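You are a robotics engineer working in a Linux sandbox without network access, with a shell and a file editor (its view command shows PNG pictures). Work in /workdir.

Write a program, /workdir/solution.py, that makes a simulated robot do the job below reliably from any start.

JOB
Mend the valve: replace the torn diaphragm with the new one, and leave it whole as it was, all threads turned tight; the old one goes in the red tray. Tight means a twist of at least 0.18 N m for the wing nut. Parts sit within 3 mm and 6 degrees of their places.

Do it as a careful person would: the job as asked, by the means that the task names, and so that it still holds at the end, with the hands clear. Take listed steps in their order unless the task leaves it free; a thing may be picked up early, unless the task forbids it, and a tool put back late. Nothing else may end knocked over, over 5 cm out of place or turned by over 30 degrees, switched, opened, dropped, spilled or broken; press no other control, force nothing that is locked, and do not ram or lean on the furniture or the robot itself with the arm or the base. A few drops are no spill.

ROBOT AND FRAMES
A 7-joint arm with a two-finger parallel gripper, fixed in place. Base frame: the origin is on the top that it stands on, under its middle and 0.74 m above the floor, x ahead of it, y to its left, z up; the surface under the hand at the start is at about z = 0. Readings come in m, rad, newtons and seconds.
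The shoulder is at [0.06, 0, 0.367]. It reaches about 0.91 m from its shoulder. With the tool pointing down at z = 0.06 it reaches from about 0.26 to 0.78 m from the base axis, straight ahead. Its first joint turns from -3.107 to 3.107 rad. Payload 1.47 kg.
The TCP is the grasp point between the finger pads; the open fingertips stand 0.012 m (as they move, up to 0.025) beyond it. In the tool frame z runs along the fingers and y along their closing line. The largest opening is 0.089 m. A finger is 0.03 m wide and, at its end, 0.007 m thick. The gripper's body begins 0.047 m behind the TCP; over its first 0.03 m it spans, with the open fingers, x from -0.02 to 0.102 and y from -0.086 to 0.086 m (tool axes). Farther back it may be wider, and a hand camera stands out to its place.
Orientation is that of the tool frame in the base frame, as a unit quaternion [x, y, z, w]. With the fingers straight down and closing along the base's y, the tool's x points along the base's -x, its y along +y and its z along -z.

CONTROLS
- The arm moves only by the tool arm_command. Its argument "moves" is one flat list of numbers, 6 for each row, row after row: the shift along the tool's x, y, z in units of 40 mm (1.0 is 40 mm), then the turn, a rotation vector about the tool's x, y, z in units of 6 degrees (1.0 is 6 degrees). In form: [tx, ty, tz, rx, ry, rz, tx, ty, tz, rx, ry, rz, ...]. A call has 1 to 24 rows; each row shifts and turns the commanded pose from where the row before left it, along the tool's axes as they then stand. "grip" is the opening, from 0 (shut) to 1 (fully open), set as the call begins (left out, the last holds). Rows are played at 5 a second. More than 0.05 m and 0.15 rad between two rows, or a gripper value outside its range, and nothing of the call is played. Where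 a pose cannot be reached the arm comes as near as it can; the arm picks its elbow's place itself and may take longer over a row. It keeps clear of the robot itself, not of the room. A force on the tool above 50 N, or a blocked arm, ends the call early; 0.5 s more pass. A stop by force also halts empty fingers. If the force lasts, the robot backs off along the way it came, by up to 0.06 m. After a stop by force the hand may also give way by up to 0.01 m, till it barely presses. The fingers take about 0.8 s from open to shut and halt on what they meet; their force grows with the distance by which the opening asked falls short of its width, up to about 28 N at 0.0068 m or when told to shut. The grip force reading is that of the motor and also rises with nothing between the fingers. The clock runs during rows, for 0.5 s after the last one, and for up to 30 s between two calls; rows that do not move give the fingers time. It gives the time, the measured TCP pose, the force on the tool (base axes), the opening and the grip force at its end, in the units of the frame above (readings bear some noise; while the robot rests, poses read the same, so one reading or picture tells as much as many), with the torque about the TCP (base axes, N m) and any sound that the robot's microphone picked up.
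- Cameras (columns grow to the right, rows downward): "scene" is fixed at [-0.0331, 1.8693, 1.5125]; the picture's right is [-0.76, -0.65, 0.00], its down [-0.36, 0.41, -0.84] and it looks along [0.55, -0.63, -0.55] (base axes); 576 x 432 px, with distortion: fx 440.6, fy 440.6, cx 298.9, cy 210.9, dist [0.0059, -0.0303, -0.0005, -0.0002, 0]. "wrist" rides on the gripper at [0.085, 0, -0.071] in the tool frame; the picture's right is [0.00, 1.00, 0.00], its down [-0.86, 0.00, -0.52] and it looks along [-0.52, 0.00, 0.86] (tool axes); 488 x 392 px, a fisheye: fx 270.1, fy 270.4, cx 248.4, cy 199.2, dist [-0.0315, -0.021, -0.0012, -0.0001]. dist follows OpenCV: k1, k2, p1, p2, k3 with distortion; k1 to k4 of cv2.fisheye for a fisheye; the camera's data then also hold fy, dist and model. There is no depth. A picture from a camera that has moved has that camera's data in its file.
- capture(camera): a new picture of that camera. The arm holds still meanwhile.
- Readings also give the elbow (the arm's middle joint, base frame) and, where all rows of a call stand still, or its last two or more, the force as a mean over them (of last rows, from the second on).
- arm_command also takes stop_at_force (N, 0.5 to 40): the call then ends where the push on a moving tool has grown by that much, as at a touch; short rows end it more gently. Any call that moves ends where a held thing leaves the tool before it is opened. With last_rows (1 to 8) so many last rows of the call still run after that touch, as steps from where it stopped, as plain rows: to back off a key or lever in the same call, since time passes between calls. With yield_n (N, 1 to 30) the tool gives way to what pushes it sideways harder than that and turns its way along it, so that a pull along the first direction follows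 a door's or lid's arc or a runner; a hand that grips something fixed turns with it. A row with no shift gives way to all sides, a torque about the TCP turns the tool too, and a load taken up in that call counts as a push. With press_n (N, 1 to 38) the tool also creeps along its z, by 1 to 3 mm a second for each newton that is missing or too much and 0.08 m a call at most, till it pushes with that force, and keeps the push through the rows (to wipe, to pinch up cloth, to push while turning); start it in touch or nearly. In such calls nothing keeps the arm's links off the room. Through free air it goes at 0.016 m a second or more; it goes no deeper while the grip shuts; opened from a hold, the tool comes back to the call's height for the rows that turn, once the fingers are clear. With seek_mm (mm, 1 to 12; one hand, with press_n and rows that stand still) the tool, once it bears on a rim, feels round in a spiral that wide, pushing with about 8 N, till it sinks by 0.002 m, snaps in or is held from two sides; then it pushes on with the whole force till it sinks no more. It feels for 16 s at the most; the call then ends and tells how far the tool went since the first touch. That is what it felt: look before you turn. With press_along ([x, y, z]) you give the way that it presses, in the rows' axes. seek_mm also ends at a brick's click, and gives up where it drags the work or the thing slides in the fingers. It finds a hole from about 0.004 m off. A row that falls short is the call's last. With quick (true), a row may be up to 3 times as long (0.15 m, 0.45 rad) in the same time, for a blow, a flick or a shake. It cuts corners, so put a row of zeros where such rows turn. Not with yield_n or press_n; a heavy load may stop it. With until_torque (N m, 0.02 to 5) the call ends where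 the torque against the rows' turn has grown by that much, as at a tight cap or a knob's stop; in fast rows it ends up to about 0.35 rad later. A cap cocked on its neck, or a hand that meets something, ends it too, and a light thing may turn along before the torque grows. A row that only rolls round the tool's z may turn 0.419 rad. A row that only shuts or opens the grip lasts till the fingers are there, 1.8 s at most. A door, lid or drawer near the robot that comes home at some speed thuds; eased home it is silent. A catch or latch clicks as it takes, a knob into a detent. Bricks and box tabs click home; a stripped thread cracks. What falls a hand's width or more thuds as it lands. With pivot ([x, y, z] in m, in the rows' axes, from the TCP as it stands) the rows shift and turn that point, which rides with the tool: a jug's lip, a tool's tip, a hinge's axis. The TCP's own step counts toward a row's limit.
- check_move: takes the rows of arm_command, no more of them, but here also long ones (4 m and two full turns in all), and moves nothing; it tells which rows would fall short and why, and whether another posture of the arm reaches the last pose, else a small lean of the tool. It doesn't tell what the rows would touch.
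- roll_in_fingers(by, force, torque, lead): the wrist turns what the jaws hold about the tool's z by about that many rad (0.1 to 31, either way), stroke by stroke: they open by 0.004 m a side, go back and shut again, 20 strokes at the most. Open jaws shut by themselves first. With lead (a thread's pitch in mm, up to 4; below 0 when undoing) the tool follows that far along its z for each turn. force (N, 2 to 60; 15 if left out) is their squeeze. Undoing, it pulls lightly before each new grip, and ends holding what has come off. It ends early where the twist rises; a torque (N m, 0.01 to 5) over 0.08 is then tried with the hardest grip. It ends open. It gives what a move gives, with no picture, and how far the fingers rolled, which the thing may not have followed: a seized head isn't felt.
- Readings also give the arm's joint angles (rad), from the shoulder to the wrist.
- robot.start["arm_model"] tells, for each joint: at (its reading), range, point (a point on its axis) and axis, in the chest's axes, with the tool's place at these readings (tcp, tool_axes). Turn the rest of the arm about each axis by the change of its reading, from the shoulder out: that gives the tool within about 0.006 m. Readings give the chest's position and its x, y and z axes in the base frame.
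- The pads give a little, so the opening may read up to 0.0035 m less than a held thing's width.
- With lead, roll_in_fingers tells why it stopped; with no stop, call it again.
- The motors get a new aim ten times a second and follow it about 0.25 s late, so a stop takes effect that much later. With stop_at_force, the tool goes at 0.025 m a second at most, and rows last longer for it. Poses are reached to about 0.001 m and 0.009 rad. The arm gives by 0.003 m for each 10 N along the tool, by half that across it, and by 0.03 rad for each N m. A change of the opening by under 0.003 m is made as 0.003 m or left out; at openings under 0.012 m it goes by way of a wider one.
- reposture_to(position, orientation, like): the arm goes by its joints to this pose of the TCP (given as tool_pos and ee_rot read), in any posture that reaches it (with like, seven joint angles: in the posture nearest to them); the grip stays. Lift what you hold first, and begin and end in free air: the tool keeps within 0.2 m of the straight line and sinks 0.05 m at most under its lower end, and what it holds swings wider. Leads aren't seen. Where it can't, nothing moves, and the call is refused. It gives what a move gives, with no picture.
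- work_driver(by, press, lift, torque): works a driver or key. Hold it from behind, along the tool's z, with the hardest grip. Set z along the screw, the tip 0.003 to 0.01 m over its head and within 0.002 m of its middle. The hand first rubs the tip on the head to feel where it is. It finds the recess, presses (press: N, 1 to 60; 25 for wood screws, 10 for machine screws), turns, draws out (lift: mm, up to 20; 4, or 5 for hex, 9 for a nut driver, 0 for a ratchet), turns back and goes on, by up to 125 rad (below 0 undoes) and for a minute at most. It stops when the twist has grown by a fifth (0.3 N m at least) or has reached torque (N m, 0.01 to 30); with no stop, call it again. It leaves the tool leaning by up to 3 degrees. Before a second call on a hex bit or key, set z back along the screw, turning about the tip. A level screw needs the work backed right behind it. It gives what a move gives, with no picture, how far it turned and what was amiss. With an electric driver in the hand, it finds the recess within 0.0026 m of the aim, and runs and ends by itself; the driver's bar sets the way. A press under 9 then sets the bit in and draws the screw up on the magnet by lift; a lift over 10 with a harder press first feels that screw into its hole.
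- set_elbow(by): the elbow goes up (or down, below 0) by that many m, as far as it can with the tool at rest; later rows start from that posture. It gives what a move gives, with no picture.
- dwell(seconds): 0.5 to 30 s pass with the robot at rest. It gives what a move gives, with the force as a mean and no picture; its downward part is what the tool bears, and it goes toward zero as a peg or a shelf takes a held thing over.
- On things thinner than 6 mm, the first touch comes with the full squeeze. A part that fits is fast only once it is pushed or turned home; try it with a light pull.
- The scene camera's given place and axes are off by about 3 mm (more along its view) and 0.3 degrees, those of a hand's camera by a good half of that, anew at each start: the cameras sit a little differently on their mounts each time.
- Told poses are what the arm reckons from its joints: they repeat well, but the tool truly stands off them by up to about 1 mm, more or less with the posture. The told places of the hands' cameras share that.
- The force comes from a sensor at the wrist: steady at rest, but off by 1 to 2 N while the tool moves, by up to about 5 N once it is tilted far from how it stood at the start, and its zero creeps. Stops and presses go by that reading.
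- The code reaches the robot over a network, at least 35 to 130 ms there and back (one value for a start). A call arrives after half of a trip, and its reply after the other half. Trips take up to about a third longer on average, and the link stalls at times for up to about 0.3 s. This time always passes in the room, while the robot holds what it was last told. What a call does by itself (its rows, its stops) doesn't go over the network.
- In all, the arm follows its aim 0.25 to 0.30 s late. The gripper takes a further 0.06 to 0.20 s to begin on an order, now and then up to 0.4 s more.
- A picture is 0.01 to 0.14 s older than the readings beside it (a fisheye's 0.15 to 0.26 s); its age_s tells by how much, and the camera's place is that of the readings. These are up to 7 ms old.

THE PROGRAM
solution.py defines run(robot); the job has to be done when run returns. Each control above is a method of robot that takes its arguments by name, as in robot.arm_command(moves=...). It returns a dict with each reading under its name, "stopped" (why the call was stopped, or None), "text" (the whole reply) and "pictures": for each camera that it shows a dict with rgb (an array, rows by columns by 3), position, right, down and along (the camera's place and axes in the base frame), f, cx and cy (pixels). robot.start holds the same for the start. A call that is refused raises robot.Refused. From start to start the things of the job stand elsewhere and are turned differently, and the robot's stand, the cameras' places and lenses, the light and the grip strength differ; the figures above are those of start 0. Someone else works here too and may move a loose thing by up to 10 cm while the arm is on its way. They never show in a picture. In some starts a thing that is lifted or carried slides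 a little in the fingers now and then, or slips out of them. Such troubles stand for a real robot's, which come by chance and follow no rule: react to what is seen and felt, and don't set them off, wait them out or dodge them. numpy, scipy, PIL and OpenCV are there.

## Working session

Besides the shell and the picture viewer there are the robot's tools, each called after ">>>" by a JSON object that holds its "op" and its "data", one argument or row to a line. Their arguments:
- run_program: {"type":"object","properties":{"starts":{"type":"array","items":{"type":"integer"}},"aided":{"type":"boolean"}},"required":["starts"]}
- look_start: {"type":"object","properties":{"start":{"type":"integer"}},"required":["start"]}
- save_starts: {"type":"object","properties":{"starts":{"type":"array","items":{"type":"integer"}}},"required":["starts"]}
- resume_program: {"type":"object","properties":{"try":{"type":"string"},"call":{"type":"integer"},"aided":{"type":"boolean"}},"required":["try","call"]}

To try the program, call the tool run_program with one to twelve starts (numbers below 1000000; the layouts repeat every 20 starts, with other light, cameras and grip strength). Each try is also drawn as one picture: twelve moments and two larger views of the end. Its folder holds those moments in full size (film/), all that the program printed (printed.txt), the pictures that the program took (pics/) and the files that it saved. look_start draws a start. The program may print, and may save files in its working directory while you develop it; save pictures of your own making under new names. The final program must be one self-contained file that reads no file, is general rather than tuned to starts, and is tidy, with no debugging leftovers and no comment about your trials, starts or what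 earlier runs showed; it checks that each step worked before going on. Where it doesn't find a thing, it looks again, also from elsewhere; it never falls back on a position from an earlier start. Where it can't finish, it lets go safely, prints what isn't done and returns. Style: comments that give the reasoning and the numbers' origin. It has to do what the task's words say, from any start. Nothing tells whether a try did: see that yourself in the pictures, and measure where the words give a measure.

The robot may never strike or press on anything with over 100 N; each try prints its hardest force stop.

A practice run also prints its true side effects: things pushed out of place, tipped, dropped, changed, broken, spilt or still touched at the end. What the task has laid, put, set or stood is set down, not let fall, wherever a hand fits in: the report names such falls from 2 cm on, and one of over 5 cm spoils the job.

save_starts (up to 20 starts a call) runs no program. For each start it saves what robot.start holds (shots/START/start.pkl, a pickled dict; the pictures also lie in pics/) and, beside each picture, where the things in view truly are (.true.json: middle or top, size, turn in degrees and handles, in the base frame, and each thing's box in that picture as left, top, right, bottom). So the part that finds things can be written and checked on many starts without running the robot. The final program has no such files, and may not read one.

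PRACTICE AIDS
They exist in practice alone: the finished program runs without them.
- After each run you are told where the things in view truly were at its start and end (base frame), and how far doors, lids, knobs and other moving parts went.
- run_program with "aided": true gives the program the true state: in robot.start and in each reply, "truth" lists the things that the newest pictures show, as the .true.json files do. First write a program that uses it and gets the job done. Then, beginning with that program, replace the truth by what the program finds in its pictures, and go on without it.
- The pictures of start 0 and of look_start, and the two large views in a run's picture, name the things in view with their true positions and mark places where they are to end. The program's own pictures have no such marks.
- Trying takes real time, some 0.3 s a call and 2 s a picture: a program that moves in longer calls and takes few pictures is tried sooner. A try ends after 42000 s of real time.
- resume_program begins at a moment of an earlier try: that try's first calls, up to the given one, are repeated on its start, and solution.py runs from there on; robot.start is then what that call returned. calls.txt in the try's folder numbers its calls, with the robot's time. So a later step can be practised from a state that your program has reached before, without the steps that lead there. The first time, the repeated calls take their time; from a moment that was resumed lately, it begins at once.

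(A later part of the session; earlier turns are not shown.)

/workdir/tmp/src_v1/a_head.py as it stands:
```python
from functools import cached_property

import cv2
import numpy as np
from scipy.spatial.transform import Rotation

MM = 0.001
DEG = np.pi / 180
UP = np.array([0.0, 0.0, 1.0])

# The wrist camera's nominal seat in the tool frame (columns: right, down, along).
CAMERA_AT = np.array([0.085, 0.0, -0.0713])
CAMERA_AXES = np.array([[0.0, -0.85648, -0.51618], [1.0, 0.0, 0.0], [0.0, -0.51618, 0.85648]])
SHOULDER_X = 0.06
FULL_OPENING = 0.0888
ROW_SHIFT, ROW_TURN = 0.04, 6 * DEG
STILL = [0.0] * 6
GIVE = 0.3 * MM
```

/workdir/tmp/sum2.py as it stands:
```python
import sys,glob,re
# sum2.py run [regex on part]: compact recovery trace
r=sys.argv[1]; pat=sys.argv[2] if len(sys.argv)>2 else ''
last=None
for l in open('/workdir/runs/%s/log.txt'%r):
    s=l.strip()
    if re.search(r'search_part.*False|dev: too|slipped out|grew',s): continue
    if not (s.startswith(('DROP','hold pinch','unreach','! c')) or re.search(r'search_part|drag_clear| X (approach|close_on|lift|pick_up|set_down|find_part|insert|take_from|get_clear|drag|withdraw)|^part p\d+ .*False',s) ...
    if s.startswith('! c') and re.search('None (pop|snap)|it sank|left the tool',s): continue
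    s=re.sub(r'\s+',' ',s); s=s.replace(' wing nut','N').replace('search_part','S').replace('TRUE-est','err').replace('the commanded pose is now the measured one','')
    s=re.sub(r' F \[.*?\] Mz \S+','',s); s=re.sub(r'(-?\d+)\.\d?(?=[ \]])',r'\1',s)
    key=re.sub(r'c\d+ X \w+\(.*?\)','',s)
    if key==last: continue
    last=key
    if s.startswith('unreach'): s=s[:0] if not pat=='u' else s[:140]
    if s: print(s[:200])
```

```bash
cd /workdir; python3 tmp/sum2.py 028_start43 | cut -c1-170; echo; python3 tmp/sum2.py 028_start44 | cut -c1-170
```

```text
c18 p8 S(new diaphragm:lost) -> True at [ 218 -133 -2] tilt 0 err [ 5 -1 6] tilt 0/0 yaw -147
DROP cap off 3/14 at [ 7 39 153]
c38 p12 S(cap:lost) -> True at [383 -21 11] tilt 180 err [0 0 0] tilt 180/180 yaw 169
hold pinch 0 offset [-6 0 14] opening 44 righting 180
c44 X approach(cap:lost) something is in the way to the cap | p [385 -16 30] yaw 75 lean 0 gap 43 q [-0 0 0 2 -0 0 -1]
c53 p16 S(cap:lost) -> True at [383 -21 11] tilt 180 err [ 0 -0 0] tilt 180/180 yaw 169 cpu 10.3
hold pinch 0 offset [-4 -0 14] opening 44 righting 180
part p18 cap False [0 0] 0 agree 0.72 err [0 0 0] tilt 180/180 yaw 169
c63 X pick_up(cap:loose) the cap has moved | p [382 -17 25] yaw 105 lean 0 gap 44 q [-0 0 0 2 -0 0 -1]
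c73 p21 S(cap:lost) -> True at [383 -21 11] tilt 180 err [ 0 -0 0] tilt 180/180 yaw 169 cpu 5.1
hold pinch 0 offset [-4 -0 14] opening 44 righting 180
c96 p26 S(cap:lost) -> True at [316 149 11] tilt 180 err [-0 -0 0] tilt 180/180 yaw -177
hold pinch 0 offset [-4 0 14] opening 44 righting 180
c120 X find_part(cap:lost) a move fell short (out of reach) | p [347 115 189] yaw -51 lean -0 gap 88 q [ 1 1 -1 2 -1 -1 3]
c131 p33 S(cap:lost) -> True at [308 150 11] tilt 180 err [-0 0 0] tilt 180/180 yaw -43
hold pinch 0 offset [-4 0 14] opening 44 righting 180
c157 X find_part(cap:lost) a move fell short (out of reach) | p [346 115 189] yaw -51 lean -0 gap 88 q [ 1 1 -1 2 -1 -1 3]
c168 p40 S(cap:lost) -> True at [308 151 11] tilt 180 err [-0 -0 0] tilt 180/180 yaw 93
hold pinch 0 offset [-4 -0 14] opening 44 righting 180
c194 X find_part(cap:lost) a move fell short (out of reach) | p [348 113 189] yaw -51 lean -0 gap 88 q [ 1 1 -1 2 -1 -1 3]
! c215 451 None thud
DROP coil off 2/14 at [ 25 -18 169]
c295 p78 S(coil:lost) -> True at [639 137 16] tilt 90 err [ 0 -0 -0] tilt 90/90 yaw 90 cpu 6.2
hold pinch 1 offset [-13 -0 29] opening 54 righting 70
c312 X set_down(coil:hand, bench) a move fell short (out of reach) | p [378 67 49] yaw -49 lean 58 gap 33 q [ 0 1 0 2 1 -1 0]
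DROP firstN off 2/15 at [ 52 -19 126]
c426 p85 S(firstN:lost) -> True at [524 -61 9] tilt 121 err [ 0 0 -0] tilt 121/121 yaw -1 cpu 29.6
c432 p85 drag_clear(firstN:loose) -> p [559 -36 73] yaw 7 lean 0 gap 0.0
c432 X pick_up(firstN:loose) the firstN lay out of the fingers' reach | p [559 -36 73] yaw 7 lean 0 gap 0 q [-0 0 0 2 -0 0 -0]
c441 p88 S(firstN:lost) -> True at [527 -62 9] tilt 121 err [ 0 -0 -0] tilt 121/121 yaw -2 cpu 28.3
c447 p88 drag_clear(firstN:loose) -> p [561 -36 72] yaw -8 lean -0 gap 0.0
c447 X pick_up(firstN:loose) the firstN lay out of the fingers' reach | p [561 -36 72] yaw -8 lean -0 gap 0 q [-0 0 0 2 -0 0 0]
c456 p91 S(firstN:lost) -> True at [528 -64 9] tilt 121 err [ 0 -0 -0] tilt 121/121 yaw -1 cpu 29.7
c462 p91 drag_clear(firstN:loose) -> p [562 -38 69] yaw -8 lean 0 gap 0.0
c462 X pick_up(firstN:loose) the firstN lay out of the fingers' reach | p [562 -38 69] yaw -8 lean 0 gap 0 q [-0 0 0 2 -0 0 0]
c471 p94 S(firstN:lost) -> True at [529 -64 9] tilt 121 err [ 0 0 -0] tilt 121/121 yaw 0 cpu 27.9
c477 p94 drag_clear(firstN:loose) -> p [563 -39 70] yaw -9 lean -0 gap 0.0
c477 X pick_up(firstN:loose) the firstN lay out of the fingers' reach | p [563 -39 70] yaw -9 lean -0 gap 0 q [-0 0 0 2 -0 0 0]
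c486 p97 S(firstN:lost) -> True at [530 -66 9] tilt 121 err [ 0 -0 -0] tilt 121/121 yaw 1 cpu 26.6
c492 p97 drag_clear(firstN:loose) -> p [564 -40 70] yaw -9 lean -0 gap 0.0
c492 X pick_up(firstN:loose) the firstN lay out of the fingers' reach | p [564 -40 70] yaw -9 lean -0 gap 0 q [-0 0 0 2 -0 0 0]
c501 p100 S(firstN:lost) -> True at [531 -68 9] tilt 121 err [-0 0 -0] tilt 121/121 yaw 2 cpu 23.6
c507 p100 drag_clear(firstN:loose) -> p [563 -43 69] yaw -9 lean -0 gap 0.0
c507 X pick_up(firstN:loose) the firstN lay out of the fingers' reach | p [563 -43 69] yaw -9 lean -0 gap 0 q [-0 0 0 2 -0 0 0]
c516 p103 S(firstN:lost) -> True at [536 -65 5] tilt 90 err [-0 -0 0] tilt 90/90 yaw 3 cpu 21.2
hold pinch 1 offset [-17 0 12 ] opening 37 righting 148
c543 X find_part(firstN:lost) a move fell short (out of reach) | p [ 125 -475 305 ] yaw -121 lean 0 gap 88 q [-0 1 -1 1 -2 -1 3]
c555 p110 S(firstN:lost) -> True at [ 124 -466 9] tilt 121 err [-0 -1 -0] tilt 121/121 yaw -179 cpu 17.0
hold pinch 1 offset [-16 0 16] opening 48 righting 121
DROP secondN off 16/19 at [ 8 -263 46]
c674 p116 S(secondN:lost) -> True at [597 90 0 ] tilt 0 err [0 0 0 ] tilt 0/0 yaw -179 cpu 17.7
! c701 2041 None thud
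DROP bracket off 4/14 at [ 16 -59 135]
c711 p123 S(bracket:lost) -> True at [474 -40 8] tilt 18 err [ 0 -0 0] tilt 19/18 yaw 0 cpu 25.4
hold pinch 0 offset [ 7 0 26] opening 54 righting 4
c783 p136 S(new diaphragm:lost) -> True at [ 223 -133 4 ] tilt 0 err [-0 -0 0] tilt 0/0 yaw -147
hold pinch 0 offset [ 1 -0 31] opening 35 righting -10
! c808 2261 stopped in row 1: the force on the tool passed its limit at 60 N (the readings are from after the stop); 
DROP new diaphragm on 2/14 at [ 41 122 53]
c822 p144 S(new diaphragm:lost) -> True at [ 326 -198 12] tilt 110 err [ 0 -0 0] tilt 112/110 yaw 138 cpu 8.4
hold pinch 0 offset [-20 0 19] opening 35 righting 100
c845 X find_part(new diaphragm:lost) a move fell short (out of reach) | p [ 297 -217 190] yaw -113 lean -0 gap 88 q [ 0 1 -1 2 -1 -1 3]
c856 p151 S(new diaphragm:lost) -> True at [ 310 -189 0 ] tilt 0 err [ 0 -0 0] tilt 0/0 yaw 5 cpu 4.3
c899 X insert(plunger:hand) the plunger meets no seat | p [ 447 -110 91] yaw 52 lean 0 gap 8 q [-0 0 0 2 -0 0 -0]
DROP bonnet on 3/13 at [ -45 -112 103]
c949 p168 S(bonnet:lost) -> True at [585 -3 26] tilt 107 err [0 0 0] tilt 107/107 yaw 17 cpu 15.0
hold pinch 0 offset [-45 0 32] opening 35 righting 79
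c974 X find_part(bonnet:lost) a move fell short (out of reach) | p [603 -31 189] yaw -34 lean 0 gap 88 q [ 0 1 -1 1 -1 -1 3]
c985 p175 S(bonnet:lost) -> True at [581 -18 0 ] tilt 0 err [0 0 0] tilt 0/0 yaw 28 cpu 13.3
DROP secondN on 16/19 at [-45 -15 126]
c1062 p188 S(secondN:lost) -> True at [ 483 -111 14] tilt 0 cpu 27.3
c1068 p188 drag_clear(secondN:loose) -> p [527 -30 63] yaw -105 lean 60 gap 0.0
c1068 X pick_up(secondN:loose) the secondN lay out of the fingers' reach | p [527 -30 63] yaw -105 lean 60 gap 0 q [ 0 0 -0 1 -0 1 2]
c1078 X find_part(secondN:lost) a move fell short (out of reach) | p [ 527 -104 190] yaw -59 lean 0 gap 88 q [ 0 1 -1 1 -1 -1 3]
c1089 p193 S(secondN:lost) -> True at [ 488 -108 22] tilt 109 err [-102 241 -15] tilt 121/109 yaw 98 cpu 24.5
c1097 p193 drag_clear(secondN:loose) -> p [530 -63 77 ] yaw 47 lean 0 gap 0.0
c1097 X pick_up(secondN:loose) the secondN lay out of the fingers' reach | p [530 -63 77 ] yaw 47 lean 0 gap 0 q [-0 0 0 2 -0 0 -0]
c1106 p196 S(secondN:lost) -> True at [ 489 -108 25] tilt 121 err [ 0 1 -0] tilt 90/121 yaw -10 cpu 23.0
c1113 p196 drag_clear(secondN:loose) -> p [531 -63 81] yaw 47 lean 0 gap 0.0
c1113 X pick_up(secondN:loose) the secondN lay out of the fingers' reach | p [531 -63 81] yaw 47 lean 0 gap 0 q [-0 0 0 2 -0 0 -0]
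c1122 p199 S(secondN:lost) -> True at [ 488 -101 23] tilt 121 err [ 0 -0 0] tilt 121/121 yaw 1 cpu 24.1
c1129 p199 drag_clear(secondN:loose) -> p [531 -58 75] yaw 47 lean -0 gap 0.0
c1129 X pick_up(secondN:loose) the secondN lay out of the fingers' reach | p [531 -58 75] yaw 47 lean -0 gap 0 q [-0 0 0 2 -0 0 -0]
c1138 p202 S(secondN:lost) -> True at [ 488 -101 23] tilt 121 err [ 0 -0 0] tilt 121/121 yaw 1 cpu 23.8
c1145 p202 drag_clear(secondN:loose) -> p [530 -57 77] yaw 47 lean 0 gap 0.0
c1145 X pick_up(secondN:loose) the secondN lay out of the fingers' reach | p [530 -57 77] yaw 47 lean 0 gap 0 q [-0 0 0 2 -0 0 -0]
c1154 p205 S(secondN:lost) -> True at [ 488 -101 24 ] tilt 121 err [ 0 -0 0] tilt 121/121 yaw -0 cpu 25.9
c1161 p205 drag_clear(secondN:loose) -> p [531 -57 77 ] yaw 47 lean -0 gap 0.0
c1161 X pick_up(secondN:loose) the secondN lay out of the fingers' reach | p [531 -57 77 ] yaw 47 lean -0 gap 0 q [-0 0 0 2 -0 0 -0]
c1170 p208 S(secondN:lost) -> True at [ 489 -101 23] tilt 121 err [0 0 0] tilt 121/121 yaw -0 cpu 23.7
c1177 p208 drag_clear(secondN:loose) -> p [531 -57 77 ] yaw 47 lean 0 gap 0.0
c1177 X pick_up(secondN:loose) the secondN lay out of the fingers' reach | p [531 -57 77 ] yaw 47 lean 0 gap 0 q [-0 0 0 2 -0 0 -0]

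c18 p8 S(new diaphragm:lost) -> True at [272 -36 -2] tilt 0 err [3 2 7] tilt 0/0 yaw -168
DROP cap off 15/20 at [ 129 -216 57]
c38 p12 S(cap:lost) -> True at [495 118 0 ] tilt 0 err [-1 1 0] tilt 0/0 yaw 116
DROP secondN off 9/19 at [ -28 -141 80]
c236 p23 S(secondN:lost) -> True at [564 -11 9] tilt 121 err [-1 1 -0] tilt 121/121 yaw 179 cpu 25.9
hold pinch 1 offset [-16 -0 16] opening 48 righting 121
! c250 556 stopped in row 10: the arm was blocked (forearm on something outside); 
c261 p28 S(secondN:lost) -> True at [594 115 5] tilt 90 err [-0 2 0] tilt 90/90 yaw 179 cpu 22.3
hold pinch 1 offset [-16 0 21] opening 48 righting 90
part p30 secondN False [0 0] 0 agree 0.37 err [-1 1 0] tilt 90/90 yaw -172
c269 X pick_up(secondN:loose) the secondN has moved | p [580 121 26] yaw 156 lean -0 gap 48 q [-0 0 0 1 -0 0 -2]
c279 p33 S(secondN:lost) -> True at [594 116 5] tilt 90 err [-0 1 0] tilt 90/90 yaw 176 cpu 22.3
hold pinch 1 offset [-6 0 33] opening 48 righting -25
c289 X close_on(secondN:lost) the secondN is not between the fingers | p [568 126 25] yaw -20 lean 65 gap 47 q [ 1 1 -1 2 -0 -0 2]
c301 p38 S(secondN:lost) -> True at [596 109 5] tilt 90 err [-1 1 0] tilt 90/90 yaw -178 cpu 22.0
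hold pinch 1 offset [-1 -0 30 ] opening 48 righting -50
c313 X close_on(secondN:lost) the secondN is not between the fingers | p [577 110 31 ] yaw 3 lean 40 gap 48 q [ 1 1 -0 2 -0 -0 1 ]
c325 p43 S(secondN:lost) -> True at [589 120 5] tilt 90 err [-1 1 0] tilt 90/90 yaw -177 cpu 22.3
hold pinch 1 offset [-16 0 21] opening 48 righting 90
part p45 secondN False [0 0] 0 agree 0.40 err [-1 -0 0] tilt 90/90 yaw 172
c334 X pick_up(secondN:loose) the secondN has moved | p [578 109 26] yaw -124 lean -0 gap 48 q [ 0 0 -0 1 0 0 2 ]
c345 p48 S(secondN:lost) -> True at [588 120 5] tilt 90 err [-1 1 0] tilt 90/90 yaw -178 cpu 19.6
hold pinch 1 offset [-3 -0 31] opening 48 righting -40
! c351 867 stopped in row 11: the arm was blocked (hand on something outside); 
c351 X approach(secondN:lost) something is in the way to the secondN | p [567 86 45 ] yaw 55 lean 50 gap 48 q [ 0 1 -0 1 -1 -1 0]
c362 p52 S(secondN:lost) -> True at [589 120 5] tilt 90 err [-1 1 0] tilt 90/90 yaw -178 cpu 19.4
c369 p52 drag_clear(secondN:loose) -> p [544 91 74] yaw 12 lean -0 gap 0.0
c369 X pick_up(secondN:loose) the secondN lay out of the fingers' reach | p [544 91 74] yaw 12 lean -0 gap 0 q [ 0 0 -0 2 0 0 -0]
c378 p55 S(secondN:lost) -> True at [581 117 9] tilt 121 err [-1 1 -0] tilt 121/121 yaw -178 cpu 16.6
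hold pinch 1 offset [-16 0 16] opening 48 righting 121
c406 p60 S(secondN:lost) -> True at [606 118 9] tilt 121 err [-1 1 -0] tilt 121/121 yaw -179 cpu 15.4
hold pinch 1 offset [-16 -0 16] opening 48 righting 121
! c419 1067 stopped in row 18: the arm was blocked (forearm on something outside); 
DROP bonnet off 5/13 at [-22 -68 122]
c468 p68 S(bonnet:lost) -> True at [617 -19 26] tilt 107 err [-1 0 0] tilt 107/107 yaw 172 cpu 17.7
hold pinch 0 offset [-45 0 32] opening 35 righting 79
c476 X close_on(bonnet:lost) the bonnet is not between the fingers | p [631 -70 37] yaw -76 lean -28 gap 34 q [-0 1 -0 1 0 1 0]
c487 p73 S(bonnet:lost) -> True at [614 -19 26] tilt 107 err [-0 0 0] tilt 107/107 yaw 173 cpu 15.4
hold pinch 1 offset [ 9 -0 31] opening 62 righting -49
c511 p78 S(bonnet:lost) -> True at [584 7 0 ] tilt 0 err [-0 1 0] tilt 0/0 yaw -142 cpu 19.2
DROP plunger off 2/11 at [ 30 -17 124]
c531 p82 S(plunger:lost) -> True at [447 -79 14 ] tilt 0 err [-1 0 1 ] tilt 0/0 yaw 134 cpu 9.2
hold pinch 0 offset [-2 -0 40] opening 17 righting 30
part p85 plunger False [0 0] 0 agree 0.28 err [-1 0 0 ] tilt 0/0 yaw 135
c554 X find_part(plunger:lost) a move fell short (out of reach) | p [387 -15 189] yaw -72 lean -0 gap 88 q [ 1 1 -1 2 -1 -1 3]
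c565 p90 S(plunger:lost) -> True at [380 14 0 ] tilt 0 err [-1 1 0 ] tilt 0/0 yaw 168 cpu 9.8
DROP torn diaphragm off 3/18 at [ 0 49 119]
c592 p97 S(torn diaphragm:lost) -> True at [ 470 -105 60] tilt 110 err [-166 -23 -47 ] tilt 112/110 yaw -87 cpu 14.9
c595 X pick_up(torn diaphragm:loose) the torn diaphragm is not where it was | p [ 463 -128 120] yaw -108 lean 0 gap 24 q [ 0 0 -0 2 0 0 1]
c605 p101 S(torn diaphragm:lost) -> True at [ 460 -101 60] tilt 110 err [-158 -27 -47] tilt 112/110 yaw -103 cpu 24.3
hold pinch 0 offset [-22 0 19] opening 24 righting 100
part p103 torn diaphragm False [0 0] 0 agree 0.26 err [-158 -27 -47] tilt 112/110 yaw -100
c612 X pick_up(torn diaphragm:loose) the torn diaphragm has moved | p [ 458 -126 75] yaw -95 lean -10 gap 24 q [ 0 0 -0 2 0 0 0]
c629 p109 S(torn diaphragm:lost) -> True at [ 461 -109 45] tilt 7 err [-158 -27 -44] tilt 112/7 yaw 113 cpu 18.7
part p110 torn diaphragm False [0 0] 0 agree 0.35
c634 X pick_up(torn diaphragm:loose) the torn diaphragm is not where it was | p [ 458 -109 118] yaw 30 lean -0 gap 35 q [-0 0 0 2 -0 0 -0]
c650 p116 S(torn diaphragm:lost) -> True at [ 462 -110 46] tilt 9 err [-158 -26 -45] tilt 112/9 yaw 113 cpu 16.8
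hold pinch 0 offset [ 1 -0 31] opening 35 righting -9
part p118 torn diaphragm False [0 0] 0 agree 0.27
c656 X pick_up(torn diaphragm:loose) the torn diaphragm has moved | p [ 464 -112 77] yaw -22 lean -0 gap 35 q [-0 0 -0 2 0 0 -0 ]
c679 p127 S(torn diaphragm:lost) -> True at [ 464 -109 62] tilt 0 err [-162 -27 -61] tilt 112/0 yaw 113 cpu 12.5
c682 X pick_up(torn diaphragm:loose) the torn diaphragm is not where it was | p [ 465 -109 138] yaw -15 lean -0 gap 37 q [-0 0 -0 2 0 0 -0]
c705 p137 S(torn diaphragm:lost) -> True at [ 463 -109 61 ] tilt 7 err [-162 -26 -59] tilt 112/7 yaw 113 cpu 13.5
c708 X pick_up(torn diaphragm:loose) the torn diaphragm is not where it was | p [ 464 -110 134 ] yaw -45 lean -0 gap 34 q [ 0 0 -0 2 0 0 0]
c745 p153 S(torn diaphragm:lost) -> True at [ 298 -131 12] tilt 110 err [-0 1 0] tilt 112/110 yaw -138 cpu 14.4
hold pinch 0 offset [-22 0 19] opening 35 righting 100
c750 X approach(torn diaphragm:lost) something is in the way to the torn diaphragm | p [ 313 -156 48] yaw -58 lean -10 gap 35 q [ 0 0 -0 2 0 0 -0]
c761 p157 S(torn diaphragm:lost) -> True at [ 298 -131 12] tilt 110 err [-0 1 0] tilt 112/110 yaw -135 cpu 14.0
hold pinch 0 offset [-22 -0 19] opening 35 righting 100
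c766 X approach(torn diaphragm:lost) something is in the way to the torn diaphragm | p [ 313 -156 48] yaw -59 lean -10 gap 35 q [-0 0 0 2 0 0 0]
c775 p161 S(torn diaphragm:lost) -> True at [ 297 -131 12] tilt 110 err [-0 1 0] tilt 112/110 yaw -138 cpu 13.9
hold pinch 0 offset [22 0 19] opening 35 righting -100
c781 X approach(torn diaphragm:lost) something is in the way to the torn diaphragm | p [ 313 -155 48] yaw 124 lean 10 gap 34 q [-0 0 -0 2 0 0 -3 ]
c796 p165 S(new diaphragm:lost) -> True at [276 -36 4 ] tilt 0 err [-0 2 0] tilt 0/0 yaw -168
hold pinch 0 offset [ 1 -0 31] opening 35 righting -10
DROP new diaphragm on 18/19 at [ 0 -1 94]
c838 p173 S(new diaphragm:lost) -> True at [ 454 -109 57] tilt 110 err [-1 1 0] tilt 110/110 yaw 154 cpu 10.0
hold pinch 0 offset [-20 0 19] opening 35 righting 100
c845 X pick_up(new diaphragm:loose) the new diaphragm has moved | p [ 472 -124 72] yaw -39 lean -10 gap 35 q [-0 0 0 2 -0 0 0]
c854 p178 S(new diaphragm:lost) -> True at [ 455 -109 57] tilt 110 err [-1 1 0] tilt 110/110 yaw 153 cpu 10.5
hold pinch 0 offset [-20 0 19] opening 35 righting 100
c878 p183 S(new diaphragm:lost) -> True at [546 174 0 ] tilt 0 err [-1 1 0] tilt 0/0 yaw -22
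DROP plunger on 5/12 at [ 69 -34 109]
c923 p192 S(plunger:lost) -> True at [423 5 3] tilt 90 err [-0 0 0] tilt 90/90 yaw -179 cpu 10.6
hold pinch 0 offset [ 8 -0 23] opening 28 righting 90
c930 X pick_up(plunger:loose) the plunger has moved | p [421 -2 26] yaw 82 lean -0 gap 27 q [-0 0 0 2 -0 0 -1 ]
c942 p197 S(plunger:lost) -> True at [415 -23 3] tilt 90 err [1 0 0] tilt 90/90 yaw 11 cpu 10.0
hold pinch 0 offset [-25 0 23] opening 28 righting 90
c950 X pick_up(plunger:loose) the plunger has moved | p [423 0 26] yaw 75 lean -0 gap 28 q [-0 0 0 2 -0 0 -1]
c960 p202 S(plunger:lost) -> True at [422 5 3] tilt 90 err [-1 1 0] tilt 90/90 yaw 173 cpu 8.0
hold pinch 0 offset [ 8 -0 23] opening 28 righting 90
c980 X find_part(plunger:lost) a move fell short (out of reach) | p [358 55 86] yaw -17 lean 44 gap 88 q [ 1 0 -0 3 0 -0 0]
c991 X find_part(plunger:lost) a move fell short (out of reach) | p [391 -22 189] yaw -73 lean -0 gap 88 q [ 1 1 -1 2 -1 -1 3]
c1002 p209 S(plunger:lost) -> True at [378 19 3] tilt 90 err [-0 1 0] tilt 90/90 yaw 8 cpu 8.3
hold pinch 0 offset [14 0 23] opening 28 righting 90
c1032 X withdraw() a move fell short (out of reach) | p [337 233 197] yaw -90 lean 64 gap 35 q [ 1 1 -0 1 3 -1 -0]
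```

```bash
cd /workdir && ls && wc -l src/* && cat build.sh
```

```text
build.sh
pics
runs
shots
solution.py
src
start0
tmp
   21 src/a_head.py
  402 src/b_vision.py
  172 src/c_arm.py
  126 src/d_parts.py
  298 src/e_scene.py
  193 src/f_grips.py
  361 src/g_handling.py
  351 src/h_job.py
 1924 total
#!/bin/bash
cd /workdir
if [ "$1" = final ]; then cat src/*.py > solution.py; else cat src/*.py tmp/hooks.py $@ > solution.py; fi
python3 -c "import ast;ast.parse(open('solution.py').read())"
```

```bash
cd /workdir && cat src/a_head.py src/c_arm.py
```

```text
from collections import Counter
from functools import cached_property, lru_cache
from itertools import islice

import cv2
import numpy as np
from scipy.spatial import cKDTree
from scipy.spatial.transform import Rotation

MM = 0.001
DEG = np.pi / 180
UP = np.array([0.0, 0.0, 1.0])

# The wrist camera's nominal seat in the tool frame (columns: right, down, along).
CAMERA_AT = np.array([0.085, 0.0, -0.0713])
CAMERA_AXES = np.array([[0.0, -0.85648, -0.51618], [1.0, 0.0, 0.0], [0.0, -0.51618, 0.85648]])
SHOULDER_X = 0.06
FULL_OPENING = 0.0888
ROW_SHIFT, ROW_TURN = 0.04, 6 * DEG
STILL = [0.0] * 6
GIVE = 0.3 * MM


# --------------------------------------------------------------------------
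# The arm
# --------------------------------------------------------------------------

class Trouble(Exception):
    """A step that did not work."""


def leaned(axes, lean):
    """Tool axes turned about the closing line; a lean above 0 tips the fingers towards the camera's side."""
    return axes @ Rotation.from_rotvec([0, lean, 0]).as_matrix()


def pointing_down(yaw, lean=0.0):
    """Tool axes with the camera's side towards yaw."""
    return leaned(about_z(yaw) @ np.diag([1.0, -1.0, -1.0]), lean)


def yaw_of(axes):
    return np.arctan2(axes[1, 0], axes[0, 0])


def angle_between(axes, other):
    return Rotation.from_matrix(axes.T @ other).magnitude()


def bearing(point):
    """Direction of a point from the shoulder."""
    return np.arctan2(point[1], point[0] - SHOULDER_X)


def reach_of(point):
    return np.hypot(point[..., 0] - SHOULDER_X, point[..., 1])


def roll_of(position, axes):
    """How far the last joint is from the middle of its range of +-175 degrees."""
    return wrap(yaw_of(axes) - bearing(position))


def at_height(point, z):
    return np.array([point[0], point[1], z], float)


def level_distance(point, other):
    return np.hypot(point[..., 0] - other[0], point[..., 1] - other[1])


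def poses_between(start, start_axes, end, end_axes, step, turn):
    """Poses along a straight line, both ends included, rolling the way that keeps the last joint in its range."""
    roll = bearing(end) + roll_of(end, end_axes) - bearing(start) - roll_of(start, start_axes)
    tilt = Rotation.from_matrix((about_z(roll) @ start_axes).T @ end_axes).as_rotvec()
    count = max(1, int(np.ceil(max(np.linalg.norm(end - start) / step, (abs(roll) + np.linalg.norm(tilt)) / turn))))
    return [(start + (end - start) * t, about_z(roll * t) @ start_axes @ Rotation.from_rotvec(tilt * t).as_matrix())
            for t in np.linspace(0, 1, count + 1)]


def rows_through(poses, step, turn):
    stages = [poses[0]] + [pose for a, b in zip(poses, poses[1:]) for pose in poses_between(*a, *b, step, turn)[1:]]
    return [[*(a.T @ (end - start) / ROW_SHIFT), *(Rotation.from_matrix(a.T @ b).as_rotvec() / ROW_TURN)]
            for (start, a), (end, b) in zip(stages, stages[1:])]


class Arm:
    """Turns poses in the base frame into rows. Rows count from the commanded pose, which the
    robot doesn't tell, so it is tracked here and pulled towards the measured one in free air."""

    def __init__(self, robot):
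        self.robot, self.now = robot, robot.start
        self.aim, self.aim_axes = self.position, self.axes
        self.mount = np.zeros(6)
        self.sounds = ''

    @property
    def position(self):
        return np.array(self.now['tool_pos'], float)

    @property
    def axes(self):
        return Rotation.from_quat(self.now['ee_rot']).as_matrix()

    @property
    def force(self):
        return np.array(self.now.get('mean force', self.now['force']), float)

    @property
    def twist(self):
        """The torque about the vertical; above 0 it resists a clockwise turn."""
        return self.now['moment'][2]

    @property
    def gap(self):
        return self.now['finger_gap']

    def call(self, control, **arguments):
        try:
            reply = getattr(self.robot, control)(**arguments)
        except self.robot.Refused as refusal:
            raise Trouble(f'the robot refused a call: {refusal}')
        self.sounds += str(reply.get('heard', ''))
        return reply

    def play(self, rows, opening=None, **options):
        if opening is not None:
            options['grip'] = float(np.clip(opening / FULL_OPENING, 0, 1))
        self.now = self.call('arm_command', moves=np.ravel(rows).tolist(), **options)
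        return self.now['stopped']

    def rest(self, rows=3, opening=None):
        """Stand still, to let the fingers move or to get the force as a mean."""
        self.play([STILL] * rows, opening)
        return self.force

    def resync(self):
        self.aim, self.aim_axes = self.position, self.axes

    def press(self, force, rows=2, **options):
        """Push down with that force. The commanded pose ends deeper than the tool by what the arm gives."""
        self.play([STILL] * rows, press_n=force, **options)
        self.resync()
        self.aim[2] -= self.now['force'][2] * GIVE

    def move(self, position, axes=None, via=(), step=30 * MM, turn=0.14, free=True, after=0, **options):
        """Go in straight lines, then stand still for so many rows. Returns why the robot stopped short, or None."""
        position = np.array(position, float)
        axes = self.aim_axes if axes is None else axes
        start, start_axes = self.aim, self.aim_axes
        rows = rows_through([(start, start_axes), *via, (position, axes)], step, turn) + [STILL] * after
        self.aim, self.aim_axes = position, axes
        for part in np.array_split(np.array(rows, float), -(-len(rows) // 24)):
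            stopped = self.play(part, **options)
            if stopped:
                # After a touch the commanded pose lies on the row's line, as far as the tool got.
                way = unit(position - start)
                self.aim = start + way * (way @ (self.position - start))
                if via or 'line' not in stopped or angle_between(axes, start_axes) > 0.02:
                    self.resync()
                return stopped
        if free:
            # Poses scatter by up to 1 mm and 0.009 rad; more than that is a drift of the tracked pose.
            miss = self.position - self.aim
            twist = Rotation.from_matrix(self.aim_axes.T @ self.axes).as_rotvec()
            self.aim = self.aim + miss * (1.0 if np.linalg.norm(miss) > 1.8 * MM else 0.3)
            self.aim_axes = self.aim_axes @ Rotation.from_rotvec(
                twist * (1.0 if np.linalg.norm(twist) > 0.012 else 0.3)).as_matrix()
        return None

    def settle(self, position, axes, within):
        """Step on until the measured place is that near, sideways, to the wanted one."""
        for _ in range(4):
            if level_distance(self.position, position) < within and abs(self.position[2] - position[2]) < 0.8 * MM:
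                break
            self.aim = self.aim + 0.6 * (self.position - self.aim)
            self.move(position, axes, free=False, after=1)

    def reaches(self, *poses):
        """Whether straight lines through these poses are in reach from here."""
        rows = rows_through([(self.aim, self.aim_axes), *poses], step=0.15, turn=0.8)
        return 'every row is in reach' in self.call('check_move', moves=np.ravel(rows).tolist())['text']

    def reposture(self, position, axes):
        """Go by the joints into the elbow-up posture, in which the arm's plane is upright."""
        self.now = self.call('reposture_to', position=position.tolist(),
                             orientation=Rotation.from_matrix(axes).as_quat().tolist(),
                             like=[float(bearing(position)), 0.2, 0.0, 2.2, 0.0, 0.7, -float(roll_of(position, axes))])
        self.aim, self.aim_axes = position, axes

    def look(self):
        self.now = {**self.now, **self.call('capture', camera='wrist')}
        return View(self.now['pictures']['wrist'], self.gap, self.mount)
```

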